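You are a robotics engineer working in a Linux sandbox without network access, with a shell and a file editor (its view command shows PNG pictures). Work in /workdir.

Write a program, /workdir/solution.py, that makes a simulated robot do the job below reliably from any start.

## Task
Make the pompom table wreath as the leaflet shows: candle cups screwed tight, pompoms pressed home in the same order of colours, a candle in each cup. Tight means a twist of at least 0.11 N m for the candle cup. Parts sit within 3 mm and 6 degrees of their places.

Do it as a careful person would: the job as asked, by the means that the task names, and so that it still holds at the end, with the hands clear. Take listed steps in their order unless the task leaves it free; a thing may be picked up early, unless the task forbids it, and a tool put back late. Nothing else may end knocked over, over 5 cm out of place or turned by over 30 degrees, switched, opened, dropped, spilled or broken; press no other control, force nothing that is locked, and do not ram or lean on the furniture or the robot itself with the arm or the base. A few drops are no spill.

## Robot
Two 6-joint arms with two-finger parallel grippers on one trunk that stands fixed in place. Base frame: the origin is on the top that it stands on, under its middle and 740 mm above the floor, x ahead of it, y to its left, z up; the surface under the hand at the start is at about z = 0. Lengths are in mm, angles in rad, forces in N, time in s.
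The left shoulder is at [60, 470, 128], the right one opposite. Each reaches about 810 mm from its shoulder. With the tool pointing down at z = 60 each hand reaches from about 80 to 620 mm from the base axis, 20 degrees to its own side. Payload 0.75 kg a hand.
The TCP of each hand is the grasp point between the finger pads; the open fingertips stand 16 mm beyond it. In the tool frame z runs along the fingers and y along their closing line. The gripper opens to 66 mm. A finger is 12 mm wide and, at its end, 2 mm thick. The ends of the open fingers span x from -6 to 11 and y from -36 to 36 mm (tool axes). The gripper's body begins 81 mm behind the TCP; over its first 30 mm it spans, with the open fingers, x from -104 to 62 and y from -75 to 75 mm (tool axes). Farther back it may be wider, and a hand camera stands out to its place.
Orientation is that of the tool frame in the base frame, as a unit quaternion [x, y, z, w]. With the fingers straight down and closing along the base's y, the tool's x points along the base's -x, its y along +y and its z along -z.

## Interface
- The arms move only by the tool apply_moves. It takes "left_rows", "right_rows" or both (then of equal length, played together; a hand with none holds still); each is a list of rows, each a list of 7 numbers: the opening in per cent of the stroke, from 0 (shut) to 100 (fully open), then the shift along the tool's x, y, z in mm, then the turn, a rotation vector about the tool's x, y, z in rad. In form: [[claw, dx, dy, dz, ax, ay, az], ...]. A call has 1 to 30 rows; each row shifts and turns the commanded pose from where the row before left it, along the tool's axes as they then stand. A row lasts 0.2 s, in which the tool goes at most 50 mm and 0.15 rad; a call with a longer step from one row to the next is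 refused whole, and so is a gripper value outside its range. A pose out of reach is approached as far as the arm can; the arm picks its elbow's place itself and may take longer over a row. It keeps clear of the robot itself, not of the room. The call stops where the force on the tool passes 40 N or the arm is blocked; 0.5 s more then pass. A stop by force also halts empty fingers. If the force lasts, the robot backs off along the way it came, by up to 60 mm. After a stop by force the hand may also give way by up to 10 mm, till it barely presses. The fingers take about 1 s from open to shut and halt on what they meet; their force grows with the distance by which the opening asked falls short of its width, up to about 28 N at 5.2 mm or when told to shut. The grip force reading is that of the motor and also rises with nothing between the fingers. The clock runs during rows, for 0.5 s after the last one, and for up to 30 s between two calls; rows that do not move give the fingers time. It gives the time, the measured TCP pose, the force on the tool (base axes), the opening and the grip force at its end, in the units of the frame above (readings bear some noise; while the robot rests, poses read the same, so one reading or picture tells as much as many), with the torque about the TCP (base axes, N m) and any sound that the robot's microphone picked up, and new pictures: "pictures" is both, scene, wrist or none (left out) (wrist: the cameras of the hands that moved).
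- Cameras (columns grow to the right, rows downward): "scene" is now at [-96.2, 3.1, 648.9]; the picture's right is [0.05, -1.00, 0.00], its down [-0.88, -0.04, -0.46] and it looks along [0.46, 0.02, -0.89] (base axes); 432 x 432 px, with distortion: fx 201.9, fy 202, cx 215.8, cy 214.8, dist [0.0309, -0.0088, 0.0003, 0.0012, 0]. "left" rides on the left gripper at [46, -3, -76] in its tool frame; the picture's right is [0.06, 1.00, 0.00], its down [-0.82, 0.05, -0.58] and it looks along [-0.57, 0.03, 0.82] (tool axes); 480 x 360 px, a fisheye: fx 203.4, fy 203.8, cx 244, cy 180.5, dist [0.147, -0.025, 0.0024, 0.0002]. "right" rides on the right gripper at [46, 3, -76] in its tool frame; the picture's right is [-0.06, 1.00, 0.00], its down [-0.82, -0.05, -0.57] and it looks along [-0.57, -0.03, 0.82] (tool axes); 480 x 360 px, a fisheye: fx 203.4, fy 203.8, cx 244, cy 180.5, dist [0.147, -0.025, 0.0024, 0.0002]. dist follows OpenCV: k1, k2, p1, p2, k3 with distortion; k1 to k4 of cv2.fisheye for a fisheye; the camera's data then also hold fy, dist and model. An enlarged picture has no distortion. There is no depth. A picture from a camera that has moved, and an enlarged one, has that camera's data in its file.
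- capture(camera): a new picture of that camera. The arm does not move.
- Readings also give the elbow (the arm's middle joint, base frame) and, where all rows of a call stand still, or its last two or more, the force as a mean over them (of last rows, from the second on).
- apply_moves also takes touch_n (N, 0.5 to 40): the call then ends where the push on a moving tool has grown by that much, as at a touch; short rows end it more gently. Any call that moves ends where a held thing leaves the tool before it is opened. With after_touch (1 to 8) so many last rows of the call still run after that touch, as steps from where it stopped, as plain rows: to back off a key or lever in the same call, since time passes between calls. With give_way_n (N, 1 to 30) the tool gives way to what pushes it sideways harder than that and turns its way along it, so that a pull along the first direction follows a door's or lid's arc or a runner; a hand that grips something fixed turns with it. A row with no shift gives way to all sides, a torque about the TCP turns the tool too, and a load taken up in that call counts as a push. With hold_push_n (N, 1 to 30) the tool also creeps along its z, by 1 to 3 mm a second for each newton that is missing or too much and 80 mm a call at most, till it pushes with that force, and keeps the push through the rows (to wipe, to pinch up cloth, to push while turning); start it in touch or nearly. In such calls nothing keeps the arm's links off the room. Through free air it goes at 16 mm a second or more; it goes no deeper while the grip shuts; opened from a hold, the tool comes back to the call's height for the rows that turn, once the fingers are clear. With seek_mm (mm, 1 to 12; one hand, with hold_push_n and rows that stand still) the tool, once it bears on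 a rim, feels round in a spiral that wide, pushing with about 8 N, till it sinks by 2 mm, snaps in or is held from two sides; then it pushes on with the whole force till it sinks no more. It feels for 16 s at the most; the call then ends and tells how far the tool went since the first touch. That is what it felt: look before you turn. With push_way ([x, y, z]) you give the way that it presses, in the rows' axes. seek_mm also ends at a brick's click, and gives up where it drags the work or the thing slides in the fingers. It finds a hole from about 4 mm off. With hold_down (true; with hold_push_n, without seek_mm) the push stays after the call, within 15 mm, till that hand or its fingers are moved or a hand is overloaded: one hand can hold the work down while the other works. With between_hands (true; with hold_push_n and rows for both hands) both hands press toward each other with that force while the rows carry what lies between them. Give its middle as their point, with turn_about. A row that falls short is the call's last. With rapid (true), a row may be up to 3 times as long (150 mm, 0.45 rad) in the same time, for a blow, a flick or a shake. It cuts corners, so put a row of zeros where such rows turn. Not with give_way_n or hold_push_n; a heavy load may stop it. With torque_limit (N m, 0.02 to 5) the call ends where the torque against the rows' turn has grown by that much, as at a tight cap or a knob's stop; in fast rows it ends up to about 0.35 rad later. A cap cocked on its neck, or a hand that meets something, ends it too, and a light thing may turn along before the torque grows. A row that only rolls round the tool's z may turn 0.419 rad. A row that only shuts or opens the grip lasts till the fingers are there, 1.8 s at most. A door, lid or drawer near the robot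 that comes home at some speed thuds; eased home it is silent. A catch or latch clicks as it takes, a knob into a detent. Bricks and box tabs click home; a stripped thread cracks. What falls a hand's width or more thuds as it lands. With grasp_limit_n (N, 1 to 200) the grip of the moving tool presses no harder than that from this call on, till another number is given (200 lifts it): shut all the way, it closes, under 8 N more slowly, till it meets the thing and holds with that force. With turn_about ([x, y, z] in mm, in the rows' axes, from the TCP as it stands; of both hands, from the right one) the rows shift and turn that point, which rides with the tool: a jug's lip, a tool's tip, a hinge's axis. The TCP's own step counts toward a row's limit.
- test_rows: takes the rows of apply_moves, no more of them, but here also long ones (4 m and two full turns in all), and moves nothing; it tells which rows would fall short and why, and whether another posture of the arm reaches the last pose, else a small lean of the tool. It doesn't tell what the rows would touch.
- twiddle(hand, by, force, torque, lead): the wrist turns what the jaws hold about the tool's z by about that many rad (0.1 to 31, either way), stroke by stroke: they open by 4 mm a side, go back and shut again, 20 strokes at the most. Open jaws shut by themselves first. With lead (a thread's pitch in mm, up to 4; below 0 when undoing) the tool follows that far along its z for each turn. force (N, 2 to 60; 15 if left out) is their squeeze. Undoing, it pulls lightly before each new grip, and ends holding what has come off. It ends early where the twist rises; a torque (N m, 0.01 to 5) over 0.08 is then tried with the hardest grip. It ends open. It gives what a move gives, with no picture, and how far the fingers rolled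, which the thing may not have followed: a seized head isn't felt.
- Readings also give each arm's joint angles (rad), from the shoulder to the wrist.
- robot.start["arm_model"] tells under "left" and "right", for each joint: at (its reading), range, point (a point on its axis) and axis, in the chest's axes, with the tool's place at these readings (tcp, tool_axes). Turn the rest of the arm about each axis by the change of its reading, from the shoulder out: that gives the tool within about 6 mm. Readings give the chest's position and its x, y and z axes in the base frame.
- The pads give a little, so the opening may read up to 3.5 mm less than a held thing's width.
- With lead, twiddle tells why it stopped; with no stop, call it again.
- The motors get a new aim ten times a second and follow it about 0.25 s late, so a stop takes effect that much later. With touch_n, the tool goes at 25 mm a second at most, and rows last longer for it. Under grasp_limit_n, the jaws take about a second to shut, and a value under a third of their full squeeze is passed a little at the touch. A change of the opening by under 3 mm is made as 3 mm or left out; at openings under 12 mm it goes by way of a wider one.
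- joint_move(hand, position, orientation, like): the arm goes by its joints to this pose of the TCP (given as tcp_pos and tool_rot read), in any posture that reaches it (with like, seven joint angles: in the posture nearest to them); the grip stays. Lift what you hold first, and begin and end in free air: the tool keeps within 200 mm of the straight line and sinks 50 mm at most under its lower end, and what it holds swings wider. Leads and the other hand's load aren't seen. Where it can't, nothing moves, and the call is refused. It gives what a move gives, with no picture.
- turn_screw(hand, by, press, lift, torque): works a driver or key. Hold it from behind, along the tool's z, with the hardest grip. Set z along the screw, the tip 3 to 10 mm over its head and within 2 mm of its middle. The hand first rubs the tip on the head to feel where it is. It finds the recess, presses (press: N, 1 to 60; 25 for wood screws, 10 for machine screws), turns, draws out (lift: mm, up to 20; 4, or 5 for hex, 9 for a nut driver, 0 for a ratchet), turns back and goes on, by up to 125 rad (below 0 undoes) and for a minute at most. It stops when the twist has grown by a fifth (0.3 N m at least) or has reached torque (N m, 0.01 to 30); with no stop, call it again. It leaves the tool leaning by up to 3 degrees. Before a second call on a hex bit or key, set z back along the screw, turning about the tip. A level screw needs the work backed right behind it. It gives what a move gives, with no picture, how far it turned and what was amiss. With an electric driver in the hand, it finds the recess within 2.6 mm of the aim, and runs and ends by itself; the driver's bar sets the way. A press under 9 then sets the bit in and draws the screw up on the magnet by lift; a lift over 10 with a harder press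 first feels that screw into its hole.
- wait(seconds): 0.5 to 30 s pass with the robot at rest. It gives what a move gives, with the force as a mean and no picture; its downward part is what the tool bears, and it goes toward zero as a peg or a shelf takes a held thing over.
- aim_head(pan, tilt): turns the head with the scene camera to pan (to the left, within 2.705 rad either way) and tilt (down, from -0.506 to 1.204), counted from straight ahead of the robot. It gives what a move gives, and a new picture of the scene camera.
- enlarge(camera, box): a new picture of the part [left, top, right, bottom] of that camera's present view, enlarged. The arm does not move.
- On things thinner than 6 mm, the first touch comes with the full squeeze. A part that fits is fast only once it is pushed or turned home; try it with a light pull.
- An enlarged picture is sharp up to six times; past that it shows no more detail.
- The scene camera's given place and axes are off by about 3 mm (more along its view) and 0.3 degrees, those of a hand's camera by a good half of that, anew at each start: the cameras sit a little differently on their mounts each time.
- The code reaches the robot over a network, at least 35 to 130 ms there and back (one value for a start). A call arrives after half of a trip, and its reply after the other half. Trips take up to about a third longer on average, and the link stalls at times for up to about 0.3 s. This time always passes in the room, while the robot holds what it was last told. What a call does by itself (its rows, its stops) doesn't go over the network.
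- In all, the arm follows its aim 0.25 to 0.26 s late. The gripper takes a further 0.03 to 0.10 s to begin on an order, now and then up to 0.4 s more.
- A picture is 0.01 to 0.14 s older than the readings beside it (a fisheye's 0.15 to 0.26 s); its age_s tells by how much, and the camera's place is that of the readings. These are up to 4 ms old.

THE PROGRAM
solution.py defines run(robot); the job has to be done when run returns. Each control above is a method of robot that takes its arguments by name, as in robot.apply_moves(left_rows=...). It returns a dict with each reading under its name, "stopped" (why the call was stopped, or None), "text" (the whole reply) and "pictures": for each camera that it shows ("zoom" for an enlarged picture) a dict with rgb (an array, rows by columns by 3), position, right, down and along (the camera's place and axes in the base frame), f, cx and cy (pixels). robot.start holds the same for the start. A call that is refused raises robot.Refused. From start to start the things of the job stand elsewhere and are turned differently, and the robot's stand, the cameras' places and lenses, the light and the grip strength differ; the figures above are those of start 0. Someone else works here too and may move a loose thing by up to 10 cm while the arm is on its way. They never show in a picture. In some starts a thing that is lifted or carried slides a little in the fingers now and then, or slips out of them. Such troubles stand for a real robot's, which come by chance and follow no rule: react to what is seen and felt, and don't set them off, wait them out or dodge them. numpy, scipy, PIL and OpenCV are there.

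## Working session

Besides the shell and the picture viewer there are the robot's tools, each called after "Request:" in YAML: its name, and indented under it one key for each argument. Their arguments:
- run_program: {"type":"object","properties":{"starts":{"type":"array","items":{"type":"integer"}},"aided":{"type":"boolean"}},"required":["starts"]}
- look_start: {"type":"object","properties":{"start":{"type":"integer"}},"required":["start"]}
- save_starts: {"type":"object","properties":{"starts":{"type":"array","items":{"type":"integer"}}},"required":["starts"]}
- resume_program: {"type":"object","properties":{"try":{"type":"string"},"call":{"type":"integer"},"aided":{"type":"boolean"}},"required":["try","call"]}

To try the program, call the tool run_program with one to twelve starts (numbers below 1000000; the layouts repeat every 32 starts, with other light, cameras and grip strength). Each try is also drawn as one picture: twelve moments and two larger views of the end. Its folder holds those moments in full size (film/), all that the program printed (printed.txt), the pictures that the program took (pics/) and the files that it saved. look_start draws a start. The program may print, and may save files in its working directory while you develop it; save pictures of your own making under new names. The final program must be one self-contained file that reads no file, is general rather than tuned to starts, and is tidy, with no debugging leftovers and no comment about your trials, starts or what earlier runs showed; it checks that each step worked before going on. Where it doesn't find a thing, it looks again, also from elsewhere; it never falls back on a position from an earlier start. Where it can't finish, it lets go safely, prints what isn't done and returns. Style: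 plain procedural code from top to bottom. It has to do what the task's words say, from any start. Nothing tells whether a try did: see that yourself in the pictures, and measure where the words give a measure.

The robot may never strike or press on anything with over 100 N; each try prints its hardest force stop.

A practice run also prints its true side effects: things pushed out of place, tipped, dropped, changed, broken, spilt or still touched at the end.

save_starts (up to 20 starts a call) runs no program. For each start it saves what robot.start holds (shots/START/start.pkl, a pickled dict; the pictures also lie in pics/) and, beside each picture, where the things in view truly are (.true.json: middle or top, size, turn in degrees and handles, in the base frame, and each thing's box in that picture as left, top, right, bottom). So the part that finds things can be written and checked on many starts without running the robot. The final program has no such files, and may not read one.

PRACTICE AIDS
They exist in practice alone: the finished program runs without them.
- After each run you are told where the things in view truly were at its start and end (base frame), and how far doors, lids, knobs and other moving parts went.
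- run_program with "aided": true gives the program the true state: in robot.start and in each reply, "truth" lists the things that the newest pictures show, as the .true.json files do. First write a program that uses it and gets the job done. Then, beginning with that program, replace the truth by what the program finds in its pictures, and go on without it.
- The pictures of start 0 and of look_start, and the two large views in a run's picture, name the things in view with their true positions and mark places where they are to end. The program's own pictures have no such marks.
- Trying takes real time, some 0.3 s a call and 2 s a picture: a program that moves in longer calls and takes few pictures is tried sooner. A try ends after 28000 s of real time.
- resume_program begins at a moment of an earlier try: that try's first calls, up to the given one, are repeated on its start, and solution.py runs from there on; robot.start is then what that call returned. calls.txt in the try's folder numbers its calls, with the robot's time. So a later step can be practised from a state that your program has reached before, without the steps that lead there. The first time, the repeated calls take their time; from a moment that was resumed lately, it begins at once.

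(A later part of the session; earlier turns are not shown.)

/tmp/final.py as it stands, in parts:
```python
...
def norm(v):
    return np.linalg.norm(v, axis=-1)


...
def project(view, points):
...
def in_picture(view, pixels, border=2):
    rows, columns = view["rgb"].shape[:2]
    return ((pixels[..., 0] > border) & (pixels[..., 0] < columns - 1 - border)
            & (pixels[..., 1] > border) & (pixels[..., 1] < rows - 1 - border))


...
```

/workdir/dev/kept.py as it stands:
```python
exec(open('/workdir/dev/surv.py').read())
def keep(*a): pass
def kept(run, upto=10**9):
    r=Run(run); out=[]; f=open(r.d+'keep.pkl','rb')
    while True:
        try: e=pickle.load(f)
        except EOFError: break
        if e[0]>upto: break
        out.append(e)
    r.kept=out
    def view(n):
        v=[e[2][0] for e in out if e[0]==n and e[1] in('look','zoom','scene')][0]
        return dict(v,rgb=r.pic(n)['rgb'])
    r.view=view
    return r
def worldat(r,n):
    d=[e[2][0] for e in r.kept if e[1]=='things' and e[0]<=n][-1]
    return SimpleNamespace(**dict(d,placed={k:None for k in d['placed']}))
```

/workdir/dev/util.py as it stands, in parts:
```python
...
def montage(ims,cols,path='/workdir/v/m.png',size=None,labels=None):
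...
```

Request:
run_program:
  starts: [2025,1000,1001,1003,1004,1005,1006,1008,1009,1010,1013,1016]
  aided: true

```text
start 2025: the program ran to its end; ended at 1562 s after 1039 calls; force stops 0; side effects: none; picture: runs/033_start2025/film.png
truly, at the start (base frame, mm): battery candle middle [294.0, 385.0, 72.0], turned -90.0 degrees; battery candle middle [394.0, 385.0, 72.0], turned -90.0 degrees; battery candle middle [294.0, -345.0, 72.0], turned -90.0 degrees; battery candle middle [394.0, -345.0, 72.0], turned -90.0 degrees; candle cup middle [464.0, 432.0, 25.0], turned 93.0 degrees; candle cup middle [518.0, 209.0, 25.0], turned 37.0 degrees; candle cup middle [492.0, -160.0, 25.0], turned 142.0 degrees; candle cup middle [540.0, -239.0, 25.0], turned -5.0 degrees; wreath pompom middle [219.0, 434.0, 30.0], turned -105.0 degrees; wreath pompom middle [226.0, -386.0, 31.0], turned -177.0 degrees; wreath pompom middle [269.0, 225.0, 42.0], turned -90.0 degrees; wreath pompom middle [344.0, -185.0, 42.0], turned -90.0 degrees; wreath pompom middle [419.0, 225.0, 42.0], turned -90.0 degrees; wreath pompom middle [461.0, -208.0, 34.0], turned 54.0 degrees; wreath pompom middle [271.0, 328.0, 39.0], turned -82.0 degrees; wreath pompom middle [269.0, -185.0, 42.0], turned -90.0 degrees
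truly, at the end (base frame, mm): battery candle middle [300.0, 104.0, 105.0], turned -158.0 degrees; battery candle middle [466.0, 104.0, 105.0], turned -107.0 degrees; battery candle middle [467.0, -63.0, 105.0], turned 114.0 degrees; battery candle middle [300.0, -64.0, 105.0], turned -54.0 degrees; candle cup middle [467.0, 104.0, 47.0], turned 71.0 degrees; candle cup middle [300.0, 104.0, 47.0], turned 15.0 degrees; candle cup middle [467.0, -63.0, 47.0], turned 164.0 degrees; candle cup middle [300.0, -63.0, 47.0], turned 34.0 degrees; wreath pompom middle [274.0, 65.0, 46.0], turned -141.0 degrees; wreath pompom middle [492.0, -25.0, 46.0], turned 141.0 degrees; wreath pompom middle [428.0, 129.0, 46.0], turned -105.0 degrees; wreath pompom middle [338.0, -89.0, 46.0], turned -90.0 degrees; wreath pompom middle [383.0, 138.0, 46.0], turned -111.0 degrees; wreath pompom middle [265.0, 20.0, 46.0], turned 172.0 degrees; wreath pompom middle [501.0, 20.0, 46.0], turned 33.0 degrees; wreath pompom middle [383.0, -98.0, 46.0], turned -94.0 degrees
The wreath is done.
20

start 1000: the program ran to its end; ended at 1811 s after 1261 calls; force stops 0; side effects: none; picture: runs/033_start1000/film.png
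truly, at the start (base frame, mm): battery candle middle [294.0, 385.0, 72.0], turned -90.0 degrees; battery candle middle [394.0, 385.0, 72.0], turned -90.0 degrees; battery candle middle [294.0, -345.0, 72.0], turned -90.0 degrees; battery candle middle [394.0, -345.0, 72.0], turned -90.0 degrees; candle cup middle [353.0, 457.0, 25.0], turned 172.0 degrees; candle cup middle [504.0, 225.0, 25.0], turned -90.0 degrees; candle cup middle [504.0, -185.0, 25.0], turned -90.0 degrees; candle cup middle [561.0, -229.0, 25.0], turned 51.0 degrees; wreath pompom middle [358.0, 332.0, 35.0], turned 132.0 degrees; wreath pompom middle [403.0, -406.0, 31.0], turned 51.0 degrees; wreath pompom middle [269.0, 225.0, 42.0], turned -90.0 degrees; wreath pompom middle [344.0, -185.0, 42.0], turned -90.0 degrees; wreath pompom middle [407.0, 189.0, 31.0], turned 158.0 degrees; wreath pompom middle [444.0, -338.0, 27.0], turned -60.0 degrees; wreath pompom middle [232.0, 444.0, 31.0], turned 39.0 degrees; wreath pompom middle [269.0, -185.0, 42.0], turned -90.0 degrees
truly, at the end (base frame, mm): battery candle middle [466.0, 104.0, 105.0], turned 0.0 degrees; battery candle middle [453.0, 191.0, 20.0], turned -93.0 degrees; battery candle middle [300.0, -64.0, 105.0], turned -38.0 degrees; battery candle middle [299.0, 103.0, 105.0], turned 9.0 degrees; candle cup middle [467.0, -63.0, 47.0], turned 119.0 degrees; candle cup middle [466.0, 104.0, 47.0], turned -98.0 degrees; candle cup middle [299.0, 103.0, 47.0], turned -21.0 degrees; candle cup middle [300.0, -64.0, 47.0], turned -79.0 degrees; wreath pompom middle [273.0, 64.0, 46.0], turned -170.0 degrees; wreath pompom middle [492.0, -25.0, 46.0], turned -29.0 degrees; wreath pompom middle [427.0, 129.0, 46.0], turned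 -93.0 degrees; wreath pompom middle [338.0, -89.0, 46.0], turned -107.0 degrees; wreath pompom middle [382.0, 138.0, 46.0], turned 178.0 degrees; wreath pompom middle [265.0, 19.0, 46.0], turned 26.0 degrees; wreath pompom middle [501.0, 21.0, 46.0], turned 0.0 degrees; wreath pompom middle [383.0, -98.0, 46.0], turned -93.0 degrees
The wreath is done.
19

start 1001: the program ran to its end; ended at 1898 s after 1353 calls; force stops 0; side effects: none; picture: runs/033_start1001/film.png
truly, at the start (base frame, mm): battery candle middle [294.0, 385.0, 72.0], turned -90.0 degrees; battery candle middle [394.0, 385.0, 72.0], turned -90.0 degrees; battery candle middle [294.0, -345.0, 72.0], turned -90.0 degrees; battery candle middle [394.0, -345.0, 72.0], turned -90.0 degrees; candle cup middle [464.0, 432.0, 25.0], turned 93.0 degrees; candle cup middle [518.0, 209.0, 25.0], turned 37.0 degrees; candle cup middle [492.0, -160.0, 25.0], turned 142.0 degrees; candle cup middle [540.0, -239.0, 25.0], turned -5.0 degrees; wreath pompom middle [219.0, 434.0, 30.0], turned -105.0 degrees; wreath pompom middle [226.0, -386.0, 31.0], turned -177.0 degrees; wreath pompom middle [269.0, 225.0, 42.0], turned -90.0 degrees; wreath pompom middle [344.0, -185.0, 42.0], turned -90.0 degrees; wreath pompom middle [419.0, 225.0, 42.0], turned -90.0 degrees; wreath pompom middle [461.0, -208.0, 34.0], turned 54.0 degrees; wreath pompom middle [271.0, 328.0, 39.0], turned -82.0 degrees; wreath pompom middle [269.0, -185.0, 42.0], turned -90.0 degrees
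truly, at the end (base frame, mm): battery candle middle [466.0, 101.0, 105.0], turned -172.0 degrees; battery candle middle [371.0, 219.0, 38.0], turned -18.0 degrees; battery candle middle [297.0, -63.0, 105.0], turned -19.0 degrees; battery candle middle [299.0, 104.0, 105.0], turned -21.0 degrees; candle cup middle [300.0, 104.0, 47.0], turned 39.0 degrees; candle cup middle [466.0, 101.0, 47.0], turned 42.0 degrees; candle cup middle [464.0, -65.0, 47.0], turned -159.0 degrees; candle cup middle [297.0, -63.0, 47.0], turned 35.0 degrees; wreath pompom middle [273.0, 66.0, 46.0], turned 48.0 degrees; wreath pompom middle [490.0, -28.0, 46.0], turned 142.0 degrees; wreath pompom middle [429.0, 128.0, 46.0], turned -106.0 degrees; wreath pompom middle [335.0, -89.0, 46.0], turned -99.0 degrees; wreath pompom middle [384.0, 137.0, 46.0], turned -112.0 degrees; wreath pompom middle [500.0, 17.0, 46.0], turned 177.0 degrees; wreath pompom middle [264.0, 21.0, 46.0], turned 121.0 degrees; wreath pompom middle [380.0, -99.0, 46.0], turned -93.0 degrees
The wreath is done.
19

start 1003: the program ran to its end; ended at 1991 s after 1324 calls; force stops 0; side effects: none; picture: runs/033_start1003/film.png
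truly, at the start (base frame, mm): battery candle middle [294.0, 385.0, 72.0], turned -90.0 degrees; battery candle middle [394.0, 385.0, 72.0], turned -90.0 degrees; battery candle middle [294.0, -345.0, 72.0], turned -90.0 degrees; battery candle middle [394.0, -345.0, 72.0], turned -90.0 degrees; candle cup middle [539.0, 393.0, 25.0], turned 131.0 degrees; candle cup middle [496.0, 234.0, 25.0], turned -135.0 degrees; candle cup middle [504.0, -185.0, 25.0], turned -90.0 degrees; candle cup middle [513.0, -245.0, 25.0], turned -90.0 degrees; wreath pompom middle [236.0, 428.0, 31.0], turned -82.0 degrees; wreath pompom middle [239.0, -408.0, 31.0], turned 154.0 degrees; wreath pompom middle [269.0, 225.0, 42.0], turned -91.0 degrees; wreath pompom middle [344.0, -185.0, 42.0], turned -90.0 degrees; wreath pompom middle [419.0, 225.0, 42.0], turned -90.0 degrees; wreath pompom middle [237.0, -304.0, 31.0], turned 136.0 degrees; wreath pompom middle [399.0, 523.0, 22.0], turned 120.0 degrees; wreath pompom middle [269.0, -185.0, 42.0], turned -90.0 degrees
truly, at the end (base frame, mm): battery candle middle [464.0, 97.0, 105.0], turned -163.0 degrees; battery candle middle [466.0, 156.0, 20.0], turned -95.0 degrees; battery candle middle [292.0, -65.0, 105.0], turned -83.0 degrees; battery candle middle [298.0, 102.0, 105.0], turned 9.0 degrees; candle cup middle [298.0, 102.0, 47.0], turned 72.0 degrees; candle cup middle [464.0, 97.0, 47.0], turned -144.0 degrees; candle cup middle [459.0, -70.0, 47.0], turned -89.0 degrees; candle cup middle [292.0, -65.0, 47.0], turned -55.0 degrees; wreath pompom middle [486.0, -33.0, 46.0], turned -176.0 degrees; wreath pompom middle [329.0, -91.0, 46.0], turned -99.0 degrees; wreath pompom middle [427.0, 123.0, 46.0], turned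 -98.0 degrees; wreath pompom middle [271.0, 65.0, 46.0], turned 114.0 degrees; wreath pompom middle [382.0, 134.0, 46.0], turned -115.0 degrees; wreath pompom middle [496.0, 12.0, 46.0], turned -87.0 degrees; wreath pompom middle [260.0, 20.0, 46.0], turned 167.0 degrees; wreath pompom middle [374.0, -102.0, 46.0], turned -46.0 degrees
The wreath is done.
19

start 1004: the program ran to its end; ended at 2215 s after 1513 calls; force stops 0; side effects: none; picture: runs/033_start1004/film.png
truly, at the start (base frame, mm): battery candle middle [294.0, 435.0, 72.0], turned -90.0 degrees; battery candle middle [394.0, 435.0, 72.0], turned -90.0 degrees; battery candle middle [294.0, -295.0, 72.0], turned -90.0 degrees; battery candle middle [394.0, -295.0, 72.0], turned -90.0 degrees; candle cup middle [364.0, 506.0, 25.0], turned -172.0 degrees; candle cup middle [504.0, 275.0, 25.0], turned -90.0 degrees; candle cup middle [496.0, -120.0, 25.0], turned -180.0 degrees; candle cup middle [516.0, -272.0, 25.0], turned 130.0 degrees; wreath pompom middle [456.0, 434.0, 30.0], turned 102.0 degrees; wreath pompom middle [344.0, -359.0, 30.0], turned -145.0 degrees; wreath pompom middle [228.0, 286.0, 30.0], turned -121.0 degrees; wreath pompom middle [344.0, -135.0, 42.0], turned -90.0 degrees; wreath pompom middle [419.0, 275.0, 42.0], turned -90.0 degrees; wreath pompom middle [456.0, -341.0, 30.0], turned 62.0 degrees; wreath pompom middle [232.0, 415.0, 30.0], turned -62.0 degrees; wreath pompom middle [269.0, -135.0, 42.0], turned -90.0 degrees
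truly, at the end (base frame, mm): battery candle middle [463.0, 124.0, 105.0], turned -22.0 degrees; battery candle middle [117.0, 196.0, 11.0], turned 159.0 degrees; battery candle middle [270.0, -13.0, 105.0], turned -55.0 degrees; battery candle middle [298.0, 152.0, 105.0], turned -23.0 degrees; candle cup middle [298.0, 152.0, 47.0], turned 102.0 degrees; candle cup middle [463.0, 124.0, 47.0], turned -110.0 degrees; candle cup middle [435.0, -40.0, 47.0], turned -164.0 degrees; candle cup middle [270.0, -12.0, 47.0], turned 159.0 degrees; wreath pompom middle [429.0, 156.0, 46.0], turned 126.0 degrees; wreath pompom middle [466.0, -7.0, 46.0], turned -84.0 degrees; wreath pompom middle [267.0, 119.0, 46.0], turned 55.0 degrees; wreath pompom middle [304.0, -44.0, 46.0], turned -103.0 degrees; wreath pompom middle [386.0, 172.0, 46.0], turned 119.0 degrees; wreath pompom middle [250.0, 76.0, 46.0], turned -175.0 degrees; wreath pompom middle [483.0, 36.0, 46.0], turned -54.0 degrees; wreath pompom middle [347.0, -60.0, 46.0], turned -69.0 degrees
The wreath is done.
19

start 1005: the program ran to its end; ended at 1976 s after 1549 calls; force stops 0; side effects: none; picture: runs/033_start1005/film.png
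truly, at the start (base frame, mm): battery candle middle [294.0, 335.0, 72.0], turned -90.0 degrees; battery candle middle [394.0, 335.0, 72.0], turned -90.0 degrees; battery candle middle [294.0, -395.0, 72.0], turned -90.0 degrees; battery candle middle [394.0, -395.0, 72.0], turned -90.0 degrees; candle cup middle [449.0, 382.0, 25.0], turned -56.0 degrees; candle cup middle [474.0, 167.0, 25.0], turned 82.0 degrees; candle cup middle [479.0, -242.0, 25.0], turned 101.0 degrees; candle cup middle [518.0, -405.0, 25.0], turned 112.0 degrees; wreath pompom middle [221.0, 348.0, 31.0], turned 151.0 degrees; wreath pompom middle [269.0, -310.0, 42.0], turned -90.0 degrees; wreath pompom middle [211.0, 154.0, 31.0], turned -104.0 degrees; wreath pompom middle [344.0, -235.0, 42.0], turned -90.0 degrees; wreath pompom middle [419.0, 175.0, 42.0], turned -90.0 degrees; wreath pompom middle [419.0, -310.0, 42.0], turned -90.0 degrees; wreath pompom middle [450.0, 309.0, 31.0], turned 92.0 degrees; wreath pompom middle [225.0, -229.0, 30.0], turned 9.0 degrees
truly, at the end (base frame, mm): battery candle middle [462.0, 56.0, 105.0], turned -139.0 degrees; battery candle middle [462.0, 337.0, 30.0], turned -90.0 degrees; battery candle middle [296.0, 53.0, 105.0], turned 90.0 degrees; battery candle middle [574.0, -249.0, 19.0], turned 12.0 degrees; candle cup middle [462.0, 56.0, 47.0], turned -100.0 degrees; candle cup middle [295.0, 53.0, 47.0], turned 60.0 degrees; candle cup middle [465.0, -111.0, 47.0], turned 108.0 degrees; candle cup middle [298.0, -114.0, 47.0], turned 164.0 degrees; wreath pompom middle [270.0, 15.0, 46.0], turned -177.0 degrees; wreath pompom middle [337.0, -139.0, 46.0], turned -65.0 degrees; wreath pompom middle [423.0, 81.0, 46.0], turned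 153.0 degrees; wreath pompom middle [490.0, -72.0, 46.0], turned 58.0 degrees; wreath pompom middle [378.0, 89.0, 46.0], turned -29.0 degrees; wreath pompom middle [382.0, -147.0, 46.0], turned 148.0 degrees; wreath pompom middle [262.0, -31.0, 46.0], turned 110.0 degrees; wreath pompom middle [498.0, -27.0, 46.0], turned -132.0 degrees
The wreath is done.
18

start 1006: the program ran to its end; ended at 1878 s after 1188 calls; force stops 0; side effects: none; picture: runs/033_start1006/film.png
truly, at the start (base frame, mm): battery candle middle [294.0, 385.0, 72.0], turned -90.0 degrees; battery candle middle [394.0, 385.0, 72.0], turned -90.0 degrees; battery candle middle [294.0, -345.0, 72.0], turned -90.0 degrees; battery candle middle [394.0, -345.0, 72.0], turned -90.0 degrees; candle cup middle [471.0, 381.0, 25.0], turned 129.0 degrees; candle cup middle [504.0, 225.0, 25.0], turned -90.0 degrees; candle cup middle [475.0, -188.0, 25.0], turned 69.0 degrees; candle cup middle [520.0, -301.0, 25.0], turned -27.0 degrees; wreath pompom middle [226.0, 357.0, 31.0], turned -11.0 degrees; wreath pompom middle [368.0, -518.0, 18.0], turned 49.0 degrees; wreath pompom middle [206.0, 204.0, 31.0], turned -119.0 degrees; wreath pompom middle [344.0, -185.0, 42.0], turned -90.0 degrees; wreath pompom middle [460.0, 229.0, 33.0], turned -3.0 degrees; wreath pompom middle [459.0, -342.0, 31.0], turned 37.0 degrees; wreath pompom middle [490.0, 284.0, 31.0], turned -74.0 degrees; wreath pompom middle [233.0, -193.0, 30.0], turned -95.0 degrees
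truly, at the end (base frame, mm): battery candle middle [462.0, 106.0, 105.0], turned -164.0 degrees; battery candle middle [467.0, -61.0, 105.0], turned -74.0 degrees; battery candle middle [300.0, -66.0, 105.0], turned -30.0 degrees; battery candle middle [296.0, 101.0, 105.0], turned 15.0 degrees; candle cup middle [462.0, 105.0, 47.0], turned 119.0 degrees; candle cup middle [295.0, 101.0, 47.0], turned -121.0 degrees; candle cup middle [467.0, -61.0, 47.0], turned 81.0 degrees; candle cup middle [300.0, -66.0, 47.0], turned 18.0 degrees; wreath pompom middle [423.0, 130.0, 46.0], turned 122.0 degrees; wreath pompom middle [491.0, -22.0, 46.0], turned -106.0 degrees; wreath pompom middle [271.0, 62.0, 46.0], turned -150.0 degrees; wreath pompom middle [339.0, -91.0, 46.0], turned -98.0 degrees; wreath pompom middle [499.0, 23.0, 46.0], turned 125.0 degrees; wreath pompom middle [263.0, 16.0, 46.0], turned -178.0 degrees; wreath pompom middle [378.0, 138.0, 46.0], turned 136.0 degrees; wreath pompom middle [385.0, -98.0, 46.0], turned 152.0 degrees
The wreath is done.
20

start 1008: the program ran to its end; ended at 2079 s after 1460 calls; force stops 0; side effects: none; picture: runs/033_start1008/film.png
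truly, at the start (base frame, mm): battery candle middle [294.0, 385.0, 72.0], turned -90.0 degrees; battery candle middle [394.0, 385.0, 72.0], turned -90.0 degrees; battery candle middle [294.0, -345.0, 72.0], turned -90.0 degrees; battery candle middle [394.0, -345.0, 72.0], turned -90.0 degrees; candle cup middle [488.0, 339.0, 25.0], turned -12.0 degrees; candle cup middle [485.0, 195.0, 25.0], turned -180.0 degrees; candle cup middle [484.0, -180.0, 25.0], turned 122.0 degrees; candle cup middle [540.0, -256.0, 25.0], turned 61.0 degrees; wreath pompom middle [221.0, 419.0, 30.0], turned 56.0 degrees; wreath pompom middle [269.0, -260.0, 42.0], turned -90.0 degrees; wreath pompom middle [246.0, 212.0, 42.0], turned 120.0 degrees; wreath pompom middle [344.0, -185.0, 42.0], turned -90.0 degrees; wreath pompom middle [419.0, 225.0, 42.0], turned -90.0 degrees; wreath pompom middle [330.0, -401.0, 30.0], turned 80.0 degrees; wreath pompom middle [308.0, 450.0, 30.0], turned -65.0 degrees; wreath pompom middle [214.0, -161.0, 30.0], turned 117.0 degrees
truly, at the end (base frame, mm): battery candle middle [461.0, 103.0, 105.0], turned 5.0 degrees; battery candle middle [379.0, 383.0, 42.0], turned -160.0 degrees; battery candle middle [296.0, -66.0, 105.0], turned -94.0 degrees; battery candle middle [294.0, 101.0, 105.0], turned 18.0 degrees; candle cup middle [294.0, 101.0, 47.0], turned -52.0 degrees; candle cup middle [461.0, 103.0, 47.0], turned -172.0 degrees; candle cup middle [463.0, -64.0, 47.0], turned 78.0 degrees; candle cup middle [296.0, -66.0, 47.0], turned 98.0 degrees; wreath pompom middle [269.0, 63.0, 46.0], turned 17.0 degrees; wreath pompom middle [488.0, -25.0, 46.0], turned -23.0 degrees; wreath pompom middle [422.0, 128.0, 46.0], turned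 125.0 degrees; wreath pompom middle [335.0, -91.0, 46.0], turned -75.0 degrees; wreath pompom middle [377.0, 137.0, 46.0], turned -11.0 degrees; wreath pompom middle [261.0, 17.0, 46.0], turned -57.0 degrees; wreath pompom middle [497.0, 20.0, 46.0], turned 8.0 degrees; wreath pompom middle [380.0, -99.0, 46.0], turned -74.0 degrees
The wreath is done.
19

start 1009: the program ran to its end; ended at 1759 s after 1184 calls; force stops 0; side effects: none; picture: runs/033_start1009/film.png
truly, at the start (base frame, mm): battery candle middle [294.0, 385.0, 72.0], turned -90.0 degrees; battery candle middle [394.0, 385.0, 72.0], turned -90.0 degrees; battery candle middle [294.0, -345.0, 72.0], turned -90.0 degrees; battery candle middle [394.0, -345.0, 72.0], turned -90.0 degrees; candle cup middle [495.0, 334.0, 25.0], turned -103.0 degrees; candle cup middle [492.0, 237.0, 25.0], turned 42.0 degrees; candle cup middle [504.0, -185.0, 25.0], turned -90.0 degrees; wreath pompom middle [527.0, 366.0, 31.0], turned -85.0 degrees; wreath pompom middle [320.0, -298.0, 35.0], turned 81.0 degrees; wreath pompom middle [159.0, 171.0, 22.0], turned 173.0 degrees; wreath pompom middle [344.0, -185.0, 42.0], turned -90.0 degrees; wreath pompom middle [419.0, 225.0, 42.0], turned -90.0 degrees; wreath pompom middle [505.0, -278.0, 31.0], turned -14.0 degrees; wreath pompom middle [446.0, 439.0, 31.0], turned 122.0 degrees; wreath pompom middle [269.0, -185.0, 42.0], turned -90.0 degrees; wreath pompom middle [266.0, -396.0, 30.0], turned 137.0 degrees
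truly, at the end (base frame, mm): battery candle middle [461.0, 106.0, 105.0], turned 6.0 degrees; battery candle middle [391.0, 480.0, 17.0], turned 140.0 degrees; battery candle middle [299.0, -67.0, 105.0], turned -84.0 degrees; battery candle middle [294.0, 100.0, 105.0], turned 15.0 degrees; candle cup middle [294.0, 100.0, 47.0], turned -146.0 degrees; candle cup middle [461.0, 105.0, 47.0], turned 34.0 degrees; candle cup middle [300.0, -67.0, 47.0], turned -57.0 degrees; candle cup middle [466.0, -61.0, 47.0], turned -125.0 degrees; wreath pompom middle [270.0, 61.0, 46.0], turned 128.0 degrees; wreath pompom middle [491.0, -22.0, 46.0], turned 147.0 degrees; wreath pompom middle [422.0, 130.0, 46.0], turned 68.0 degrees; wreath pompom middle [339.0, -91.0, 46.0], turned -68.0 degrees; wreath pompom middle [377.0, 137.0, 46.0], turned 175.0 degrees; wreath pompom middle [262.0, 16.0, 46.0], turned 172.0 degrees; wreath pompom middle [498.0, 23.0, 46.0], turned -178.0 degrees; wreath pompom middle [384.0, -99.0, 46.0], turned -96.0 degrees
The wreath is done.
19

start 1010: the program ran to its end; ended at 1761 s after 1217 calls; force stops 0; side effects: none; picture: runs/033_start1010/film.png
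truly, at the start (base frame, mm): battery candle middle [294.0, 385.0, 72.0], turned -90.0 degrees; battery candle middle [394.0, 385.0, 72.0], turned -90.0 degrees; battery candle middle [294.0, -345.0, 72.0], turned -90.0 degrees; battery candle middle [394.0, -345.0, 72.0], turned -90.0 degrees; candle cup middle [533.0, 298.0, 25.0], turned 93.0 degrees; candle cup middle [482.0, 226.0, 25.0], turned 123.0 degrees; candle cup middle [522.0, -190.0, 25.0], turned 103.0 degrees; candle cup middle [530.0, -367.0, 25.0], turned -126.0 degrees; wreath pompom middle [237.0, 380.0, 30.0], turned -86.0 degrees; wreath pompom middle [428.0, -391.0, 30.0], turned -53.0 degrees; wreath pompom middle [269.0, 225.0, 42.0], turned -90.0 degrees; wreath pompom middle [344.0, -185.0, 42.0], turned -90.0 degrees; wreath pompom middle [419.0, 225.0, 42.0], turned -90.0 degrees; wreath pompom middle [419.0, -260.0, 42.0], turned -90.0 degrees; wreath pompom middle [419.0, 300.0, 42.0], turned -90.0 degrees; wreath pompom middle [269.0, -185.0, 42.0], turned -90.0 degrees
truly, at the end (base frame, mm): battery candle middle [301.0, 104.0, 105.0], turned 119.0 degrees; battery candle middle [468.0, 101.0, 105.0], turned -107.0 degrees; battery candle middle [464.0, -66.0, 105.0], turned 7.0 degrees; battery candle middle [298.0, -63.0, 105.0], turned 63.0 degrees; candle cup middle [301.0, 104.0, 47.0], turned -149.0 degrees; candle cup middle [468.0, 101.0, 47.0], turned 122.0 degrees; candle cup middle [298.0, -63.0, 47.0], turned 132.0 degrees; candle cup middle [464.0, -66.0, 47.0], turned 29.0 degrees; wreath pompom middle [491.0, -28.0, 46.0], turned 0.0 degrees; wreath pompom middle [275.0, 66.0, 46.0], turned -178.0 degrees; wreath pompom middle [430.0, 127.0, 46.0], turned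 0.0 degrees; wreath pompom middle [335.0, -89.0, 46.0], turned -110.0 degrees; wreath pompom middle [265.0, 21.0, 46.0], turned -115.0 degrees; wreath pompom middle [501.0, 16.0, 46.0], turned 115.0 degrees; wreath pompom middle [385.0, 137.0, 46.0], turned -120.0 degrees; wreath pompom middle [380.0, -99.0, 46.0], turned -56.0 degrees
The wreath is done.
20

start 1013: the program ran to its end; ended at 1946 s after 1395 calls; force stops 1, the hardest at 40 N; side effects: none; picture: runs/033_start1013/film.png
truly, at the start (base frame, mm): battery candle middle [294.0, 385.0, 72.0], turned -90.0 degrees; battery candle middle [394.0, 385.0, 72.0], turned -90.0 degrees; battery candle middle [294.0, -345.0, 72.0], turned -90.0 degrees; battery candle middle [394.0, -345.0, 72.0], turned -90.0 degrees; candle cup middle [486.0, 373.0, 25.0], turned -88.0 degrees; candle cup middle [504.0, 225.0, 25.0], turned -90.0 degrees; candle cup middle [476.0, -194.0, 25.0], turned -25.0 degrees; wreath pompom middle [217.0, 282.0, 30.0], turned -152.0 degrees; wreath pompom middle [269.0, -260.0, 42.0], turned -90.0 degrees; wreath pompom middle [269.0, 225.0, 42.0], turned -90.0 degrees; wreath pompom middle [344.0, -185.0, 42.0], turned -90.0 degrees; wreath pompom middle [419.0, 225.0, 42.0], turned -90.0 degrees; wreath pompom middle [409.0, -403.0, 30.0], turned 141.0 degrees; wreath pompom middle [459.0, 434.0, 30.0], turned -140.0 degrees; wreath pompom middle [269.0, -185.0, 42.0], turned -90.0 degrees; wreath pompom middle [304.0, -409.0, 30.0], turned 133.0 degrees
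truly, at the end (base frame, mm): battery candle middle [464.0, 104.0, 105.0], turned -164.0 degrees; battery candle middle [299.0, -65.0, 105.0], turned 78.0 degrees; battery candle middle [297.0, 103.0, 105.0], turned 42.0 degrees; battery candle middle [767.0, -497.0, 11.0], turned 150.0 degrees; candle cup middle [464.0, 104.0, 47.0], turned -101.0 degrees; candle cup middle [297.0, 102.0, 47.0], turned -127.0 degrees; candle cup middle [465.0, -63.0, 47.0], turned -73.0 degrees; candle cup middle [299.0, -65.0, 47.0], turned 166.0 degrees; wreath pompom middle [272.0, 64.0, 46.0], turned 154.0 degrees; wreath pompom middle [337.0, -90.0, 46.0], turned -93.0 degrees; wreath pompom middle [425.0, 129.0, 46.0], turned -98.0 degrees; wreath pompom middle [491.0, -24.0, 46.0], turned -124.0 degrees; wreath pompom middle [380.0, 138.0, 46.0], turned -108.0 degrees; wreath pompom middle [382.0, -98.0, 46.0], turned 51.0 degrees; wreath pompom middle [499.0, 21.0, 46.0], turned 74.0 degrees; wreath pompom middle [263.0, 19.0, 46.0], turned -92.0 degrees
The wreath is done.
19

start 1016: the program ran to its end; ended at 1648 s after 1063 calls; force stops 0; side effects: none; picture: runs/033_start1016/film.png
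truly, at the start (base frame, mm): battery candle middle [294.0, 385.0, 72.0], turned -90.0 degrees; battery candle middle [394.0, 385.0, 72.0], turned -90.0 degrees; battery candle middle [294.0, -345.0, 72.0], turned -90.0 degrees; battery candle middle [394.0, -345.0, 72.0], turned -90.0 degrees; candle cup middle [522.0, 418.0, 25.0], turned -22.0 degrees; candle cup middle [504.0, 225.0, 25.0], turned -90.0 degrees; candle cup middle [472.0, -187.0, 25.0], turned 6.0 degrees; candle cup middle [513.0, -352.0, 25.0], turned -132.0 degrees; wreath pompom middle [229.0, 417.0, 30.0], turned 20.0 degrees; wreath pompom middle [235.0, -377.0, 30.0], turned -27.0 degrees; wreath pompom middle [269.0, 225.0, 42.0], turned -90.0 degrees; wreath pompom middle [344.0, -185.0, 42.0], turned -90.0 degrees; wreath pompom middle [419.0, 225.0, 42.0], turned -90.0 degrees; wreath pompom middle [453.0, -376.0, 30.0], turned -118.0 degrees; wreath pompom middle [531.0, 310.0, 30.0], turned 115.0 degrees; wreath pompom middle [269.0, -185.0, 42.0], turned -90.0 degrees
truly, at the end (base frame, mm): battery candle middle [465.0, 103.0, 105.0], turned 158.0 degrees; battery candle middle [299.0, 104.0, 105.0], turned 2.0 degrees; battery candle middle [464.0, -64.0, 105.0], turned -105.0 degrees; battery candle middle [297.0, -63.0, 105.0], turned -59.0 degrees; candle cup middle [298.0, 104.0, 47.0], turned -91.0 degrees; candle cup middle [465.0, 103.0, 47.0], turned -90.0 degrees; candle cup middle [464.0, -64.0, 47.0], turned 0.0 degrees; candle cup middle [297.0, -63.0, 47.0], turned -87.0 degrees; wreath pompom middle [490.0, -26.0, 46.0], turned 134.0 degrees; wreath pompom middle [335.0, -89.0, 46.0], turned 71.0 degrees; wreath pompom middle [427.0, 128.0, 46.0], turned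 -99.0 degrees; wreath pompom middle [273.0, 66.0, 46.0], turned -78.0 degrees; wreath pompom middle [382.0, 138.0, 46.0], turned -107.0 degrees; wreath pompom middle [263.0, 21.0, 46.0], turned -26.0 degrees; wreath pompom middle [499.0, 19.0, 46.0], turned 57.0 degrees; wreath pompom middle [380.0, -98.0, 46.0], turned 156.0 degrees
The wreath is done.
20
```

```bash
cd /workdir; for d in runs/033_*; do echo "== $d drops: $(grep DROP $d/dbg.txt | awk '{printf "%s ", substr($3,1,3)}')"; awk '/DROP candle/{p=1} p' $d/dbg.txt | grep -E 'DROP|TROUBLE|GIVE|FASTENED' | cut -d' ' -f2- | cut -c1-60 | uniq -c | sed 's/  */ /g' | tr '\n' ';' | cut -c1-900; echo; done
```

```text
== runs/033_start1000 drops: cup gre gre red sil can 
 1 DROP candle 16 [-37.85, 54.16, 163.44]; 1 TROUBLE test drop; 1 FASTENED candle 2 True 1672.3; 1 FASTENED candle 6 True 1716.6; 1 FASTENED candle 10 True 1755.5; 13 TROUBLE no candle part is in reach; 1 GIVE UP ('candle', 14);

== runs/033_start1001 drops: cup can can 
 1 DROP candle 16 [9.68, 132.49, 163.47]; 1 TROUBLE test drop; 1 FASTENED candle 2 True 1278.3; 1 DROP candle 17 [-70.74, 58.48, 168.46]; 1 TROUBLE test drop; 1 FASTENED candle 6 True 1429.8; 1 FASTENED candle 10 True 1475.8; 1 TROUBLE the candle part can't be gripped where it lies; 5 TROUBLE no candle part is in reach; 2 TROUBLE the candle part isn't where it was seen; 5 TROUBLE no candle part is in reach; 1 GIVE UP ('candle', 14);

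== runs/033_start1003 drops: cup cup gre red sil can 
 1 DROP candle 16 [84.29, 71.58, 147.7]; 1 TROUBLE test drop; 1 FASTENED candle 2 True 1681.5; 1 FASTENED candle 6 True 1727.6; 1 FASTENED candle 10 True 1765.7; 13 TROUBLE the candle part isn't where it was seen; 1 GIVE UP ('candle', 14);

== runs/033_start1004 drops: sil gre red red sil can can 
 1 DROP candle 16 [-43.26, 44.16, 163.73]; 1 TROUBLE test drop; 1 FASTENED candle 2 True 1680.5; 1 TROUBLE the candle part isn't where it was seen; 1 DROP candle 17 [-260.39, 134.0, 79.63]; 1 TROUBLE test drop; 3 TROUBLE the candle part isn't where it was seen; 1 FASTENED candle 6 True 1970.0; 1 FASTENED candle 10 True 2016.5; 12 TROUBLE the arm finds no way to a pose; 1 GIVE UP ('candle', 14);

== runs/033_start1005 drops: cup cup gre can can 
 1 DROP candle 16 [7.56, 368.7, 132.46]; 1 TROUBLE test drop; 1 TROUBLE the grip missed the candle part; 1 FASTENED candle 2 True 1456.2; 5 TROUBLE the candle part isn't where it was seen; 1 DROP candle 17 [41.79, -208.2, 160.2]; 1 TROUBLE test drop; 1 FASTENED candle 6 True 1597.7; 13 TROUBLE the candle part isn't where it was seen; 1 GIVE UP ('candle', 10); 13 TROUBLE the candle part isn't where it was seen; 1 GIVE UP ('candle', 14);

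== runs/033_start1006 drops: gre gre red sil can can 
 1 DROP candle 16 [-43.57, 44.92, 161.81]; 1 TROUBLE test drop; 1 FASTENED candle 2 True 1585.5; 1 DROP candle 17 [-256.89, 177.35, 81.75]; 1 TROUBLE test drop; 1 TROUBLE the candle part isn't where it was seen; 1 FASTENED candle 6 True 1713.7; 1 FASTENED candle 10 True 1758.9; 1 FASTENED candle 14 True 1873.6;

== runs/033_start1008 drops: cup cup red red sil sil can can can 
 1 DROP candle 16 [27.55, 203.14, 159.48]; 1 TROUBLE test drop; 1 FASTENED candle 2 True 1533.2; 2 TROUBLE the candle part isn't where it was seen; 1 DROP candle 17 [-75.73, 58.85, 184.49]; 1 TROUBLE test drop; 1 FASTENED candle 6 True 1680.9; 1 DROP candle 18 [-86.44, -84.06, 146.32]; 1 TROUBLE test drop; 1 TROUBLE the hand is blocked; 1 FASTENED candle 10 True 1871.5; 5 TROUBLE the candle part isn't where it was seen; 1 TROUBLE the candle part can't be gripped where it lies; 5 TROUBLE the candle part isn't where it was seen; 1 TROUBLE the candle part can't be gripped where it lies; 1 TROUBLE the candle part isn't where it was seen; 1 GIVE UP ('candle', 14);

== runs/033_start1009 drops: cup cup gre red red can 
 1 DROP candle 16 [30.02, 240.62, 154.69]; 1 TROUBLE test drop; 1 FASTENED candle 2 True 1443.6; 1 FASTENED candle 6 True 1487.3; 1 FASTENED candle 10 True 1528.0; 13 TROUBLE the candle part isn't where it was seen; 1 GIVE UP ('candle', 14);

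== runs/033_start1010 drops: cup gre red red red sil sil can can can 
 1 DROP candle 17 [-34.55, 249.13, 168.06]; 1 TROUBLE test drop; 1 FASTENED candle 6 True 1570.6; 1 DROP candle 18 [-26.3, -64.19, 163.69]; 1 TROUBLE test drop; 1 FASTENED candle 10 True 1652.0; 1 DROP candle 19 [-13.77, -62.87, 164.15]; 1 TROUBLE test drop; 1 FASTENED candle 14 True 1756.0;

== runs/033_start1013 drops: gre gre sil can can 
 1 DROP candle 16 [83.9, 80.54, 145.49]; 1 TROUBLE test drop; 1 FASTENED candle 2 True 1337.5; 1 DROP candle 17 [36.46, -239.13, 154.81]; 1 TROUBLE test drop; 1 FASTENED candle 6 True 1445.5; 1 TROUBLE the candle part is stuck; 1 TROUBLE the hand is blocked; 1 FASTENED candle 10 True 1732.9; 1 TROUBLE the candle part isn't where it was seen; 1 TROUBLE stopped in row 6 (right hand): the force on the tool; 11 TROUBLE no candle part is in reach; 1 GIVE UP ('candle', 14);

== runs/033_start1016 drops: gre red sil can can 
 1 DROP candle 16 [-40.92, 46.32, 163.21]; 1 TROUBLE test drop; 1 FASTENED candle 2 True 1475.2; 1 FASTENED candle 6 True 1541.0; 1 DROP candle 18 [6.97, -366.08, 132.79]; 1 TROUBLE test drop; 1 FASTENED candle 10 True 1605.9; 1 FASTENED candle 14 True 1644.1;

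== runs/033_start2025 drops: gre red sil can 
 1 DROP candle 19 [10.01, -66.6, 164.85]; 1 TROUBLE test drop; 3 TROUBLE the candle part isn't where it was seen; 1 FASTENED candle 14 True 1557.5;
```

```bash
cd /workdir && cat > /tmp/v2.py <<'EOF'
exec(open('/workdir/dev/kept.py').read())
cases=[(1000,(453,191,20)),(1001,(371,219,38)),(1003,(466,156,20)),(1004,(117,196,11)),(1005,(462,337,30)),(1005,(574,-249,19)),(1008,(379,383,42)),(1009,(391,480,17)),(1013,(767,-497,11))]
ims=[];labs=[]
for s,c in cases:
    r=kept(f'033_start{s}'); c=np.array(c,float)
    best={}
    for e in r.kept[::-1][:120]:
        if e[1] in('look','scene'):
            v=dict(e[2][0],rgb=np.zeros((360,480,3)) if e[1]=='look' else np.zeros((432,432,3)))
            if e[1]=='scene': v['rgb']=r.pic(e[0])['rgb']
            p=project(v,c); d=norm(p-[v['cx'],v['cy']])/v['f'] if e[1]=='scene' else norm(c-v['eye'])
            if in_picture(v,p,40) and (e[1] not in best or d<best[e[1]][0]): best[e[1]]=(d,e[0],p)
    for k in ('scene','look'):
        if k in best:
            im=r.pic(best[k][1])['rgb']
            if k=='scene':
                x,y=best[k][2].astype(int); h=int(r.view(best[k][1])['f']*110/norm(c-r.view(best[k][1])['eye']))
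                im=im[max(y-h,0):y+h,max(x-h,0):x+h]
            ims.append(im); labs.append(f'{s} {best[k][1]} {k}')
        else: ims.append(np.zeros((10,10,3),np.uint8)); labs.append('none')
montage(ims,6,size=(320,280),labels=labs)
EOF
python /tmp/v2.py
```

```text
(no output)
```

View /workdir/v/m.png

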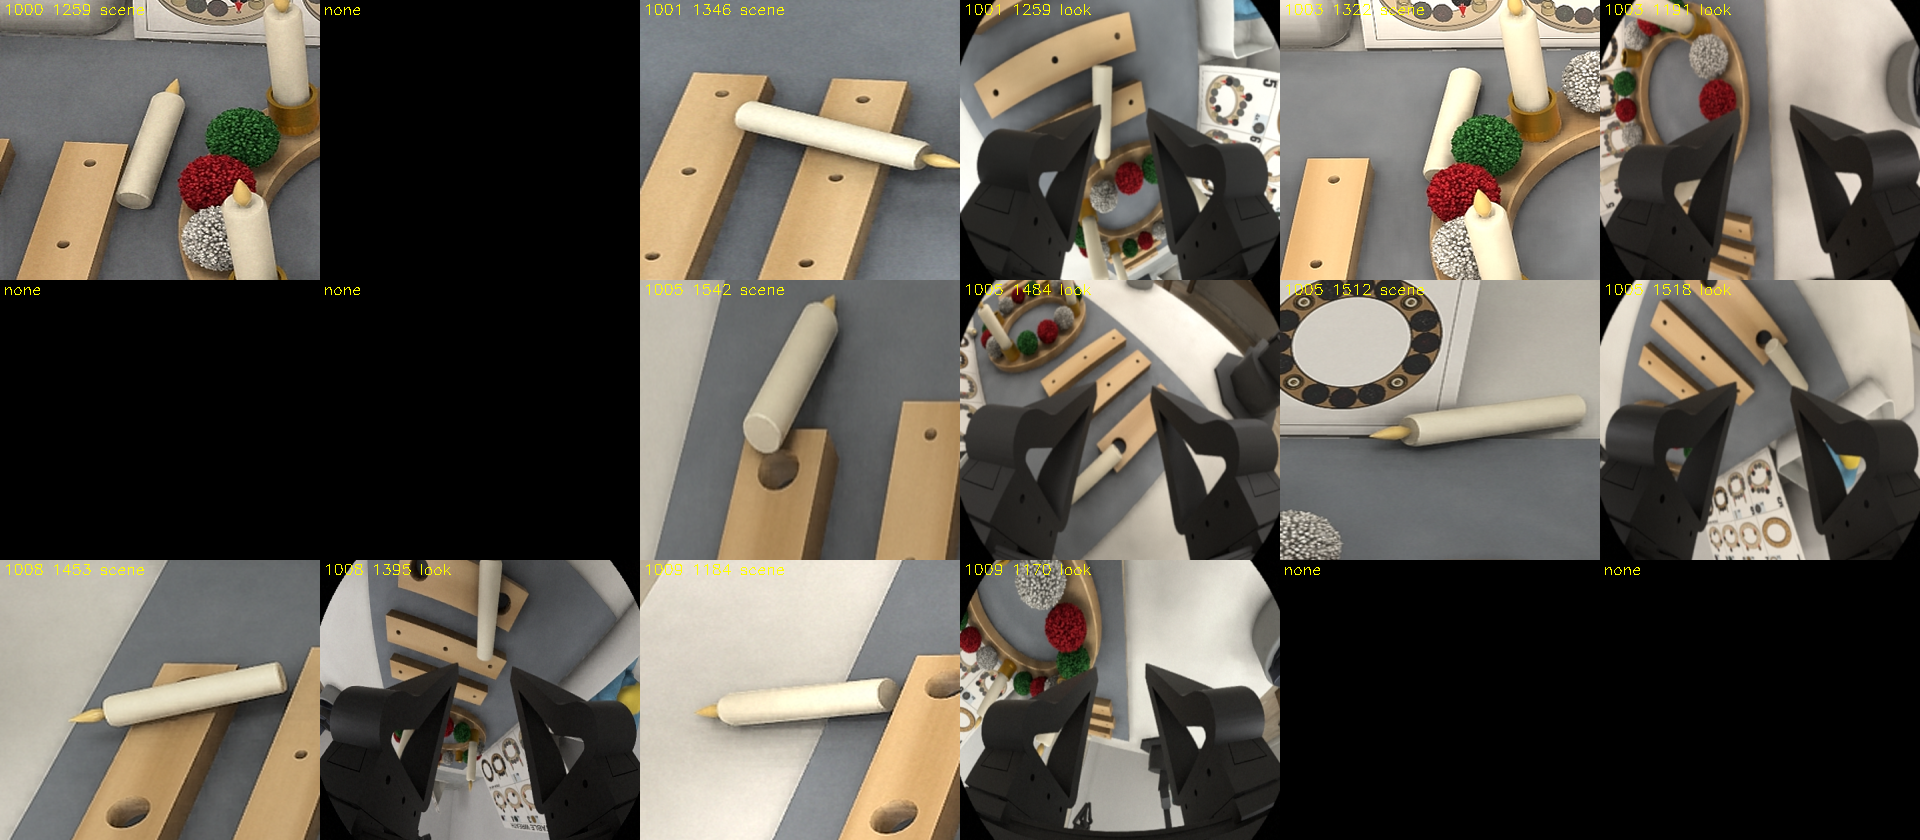

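```bash
cd /workdir && for s in 1000 1001 1003 1004 1005 1008 1009 1013; do d=runs/033_start$s; echo "== $s"; awk '/DROP candle/{p=1} p' $d/dbg.txt | grep -E 'DROP|TROUBLE|GIVE|FASTENED|survey|PICK|REST|grip |load ' | cut -d' ' -f2- | sed 's/TROUBLE //; s/the candle part//; s/survey \[0, 0, 0, 0,/S/' | cut -c1-150 | awk '!seen[$0]++' | grep -v 'c3.0) [0-9]' | tail -9; done
```

```text
== 1000
load candle 1.0 [3.71, -0.0, 10.32] [3.27, 0.34, 8.55]
FASTENED candle 10 True 1755.5
no candle part is in reach
S 0] can(57.0,171.5,20.0 T90/177 c1.8)
S 0] can(57.1,171.5,20.0 T90/177 c1.8)
S 0] can(57.2,171.5,20.0 T90/177 c1.8)
S 0] can(57.1,171.4,20.0 T90/177 c1.8)
GIVE UP ('candle', 14)
S 1]
== 1001
no candle part is in reach
S 0] can(-11.3,208.3,39.0 T90/71 c1.2)
PICK left can(-11.3,208.3,39.0 T90/71 c1.2) 22.836 -88.0 0.0 0.0
PICK left can(-3.2,233.7,20.0 T90/-108 c0.9) 31.561 -96.0 0.0 -5.0
PICK left can(-8.9,211.0,39.0 T90/-107 c1.6) 19.884 48.0 0.0 0.0
 isn't where it was seen
S 0] can(-11.4,208.3,39.0 T90/72 c1.3)
PICK left can(-11.4,208.3,39.0 T90/72 c1.3) 30.181 -120.0 0.0 0.0
GIVE UP ('candle', 14)
== 1003
PICK right can(-191.8,-205.4,11.0 T90/90 c1.0) 36.651 -104.0 0.0 -2.5
S -1] can(-191.8,11.5,11.0 T90/-90 c1.1) can(-191.8,-206.0,11.0 T90/90 c1.0)
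PICK right can(-191.8,11.5,11.0 T90/-90 c1.1) 38.246 72.0 0.0 -2.5
S -1] can(-191.8,11.1,11.0 T90/-90 c1.1) can(-191.8,-206.2,11.0 T90/90 c1.0)
PICK right can(-191.8,-206.2,11.0 T90/90 c1.0) 40.606 -72.0 0.0 -2.5
S -1] can(-191.8,11.4,11.0 T90/-90 c1.1) can(-191.8,-205.6,11.0 T90/90 c1.0)
PICK left can(-191.8,11.4,11.0 T90/-90 c1.1) 41.681 -96.0 0.0 -2.5
GIVE UP ('candle', 14)
S 1]
== 1004
FASTENED candle 10 True 2016.5
PICK left can(-261.9,135.8,11.0 T90/104 c1.3) 28.301 -88.0 0.0 0.0
grip 20.4 -88.0 [-0.5, -0.1, -1.11]
REST 1.919 can(-237.8,-63.2,11.7 T90/-101 c0.0)
the arm finds no way to a pose
S 1]
REST 1.319 can(-237.8,-63.2,11.7 T90/-101 c0.0)
GIVE UP ('candle', 14)
REST 2.378 can(-262.5,136.9,11.7 T90/69 c0.0)
== 1005
S 0] can(10.0,365.0,59.0 c3.0) can(199.0,-229.8,11.0 T90/-74 c1.5)
S 0] can(10.0,365.0,59.0 c3.0) can(198.8,-229.8,11.0 T90/-75 c1.5)
S 0] can(10.0,365.0,59.0 c3.0) can(198.9,-229.8,11.0 T90/-75 c1.5)
S 0] can(10.0,365.0,59.0 c3.0) can(198.9,-229.6,11.0 T90/-74 c1.5)
S 0] can(10.0,365.0,59.0 c3.0) can(198.8,-229.6,11.0 T90/-75 c1.5)
S 0] can(10.0,365.0,59.0 c3.0) can(198.7,-229.7,11.0 T90/-75 c1.5)
S 0] can(10.0,365.0,59.0 c3.0) can(198.8,-229.8,11.0 T90/-75 c1.6)
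GIVE UP ('candle', 14)
S 1] can(10.0,365.0,59.0 c3.0)
== 1008
S 0] can(-3.2,351.7,44.0 T90/-71 c1.7)
PICK left can(-3.2,351.7,44.0 T90/-71 c1.7) 47.438 40.0 0.0 0.0
PICK left can(-3.3,351.6,44.0 T90/-71 c1.7) 52.89 -72.0 0.0 0.0
S 0] can(-3.3,351.8,44.0 T90/-71 c1.7)
PICK left can(-3.3,351.8,44.0 T90/-71 c1.7) 56.543 120.0 0.0 0.0
PICK left can(-3.3,351.7,44.0 T90/-71 c1.7) 58.677 -120.0 0.0 0.0
PICK left can(-3.3,351.7,44.0 T90/-71 c1.7) 60.801 -32.0 0.0 0.0
GIVE UP ('candle', 14)
S 1]
== 1009
PICK left can(-191.7,-7.1,11.0 T90/-90 c1.1) 31.74 -88.0 0.0 -2.5
S -1] can(-191.9,-207.7,11.0 T90/90 c1.1) can(-191.8,-3.3,11.0 T90/-90 c1.1)
PICK right can(-191.8,-3.3,11.0 T90/-90 c1.1) 34.517 72.0 0.0 -2.5
S -1] can(-191.8,-208.4,11.0 T90/90 c1.1) can(-191.8,-2.8,11.0 T90/-90 c1.1)
PICK right can(-191.8,-208.4,11.0 T90/90 c1.1) 35.967 80.0 0.0 -2.5
S -1] can(-191.8,-208.5,11.0 T90/90 c1.1) can(-191.8,-5.6,11.0 T90/-90 c1.1)
PICK right can(-191.8,-5.6,11.0 T90/-90 c1.1) 40.624 112.0 0.0 -2.5
GIVE UP ('candle', 14)
S 1]
== 1013
grip 20.6 48.0 [-0.23, 0.79, 0.24]
load candle 1.0 [2.92, -0.0, 9.65] [3.35, 0.52, 7.91]
FASTENED candle 10 True 1732.9
PICK right can(373.2,-527.7,11.0 T90/-120 c1.4) 19.828 136.0 0.0 -5.0
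 isn't where it was seen
stopped in row 6 (right hand): the force on the tool passed its limit at 40 N (the readings are from after the stop); the commanded pose is now the me
S 1]
no candle part is in reach
GIVE UP ('candle', 14)
```

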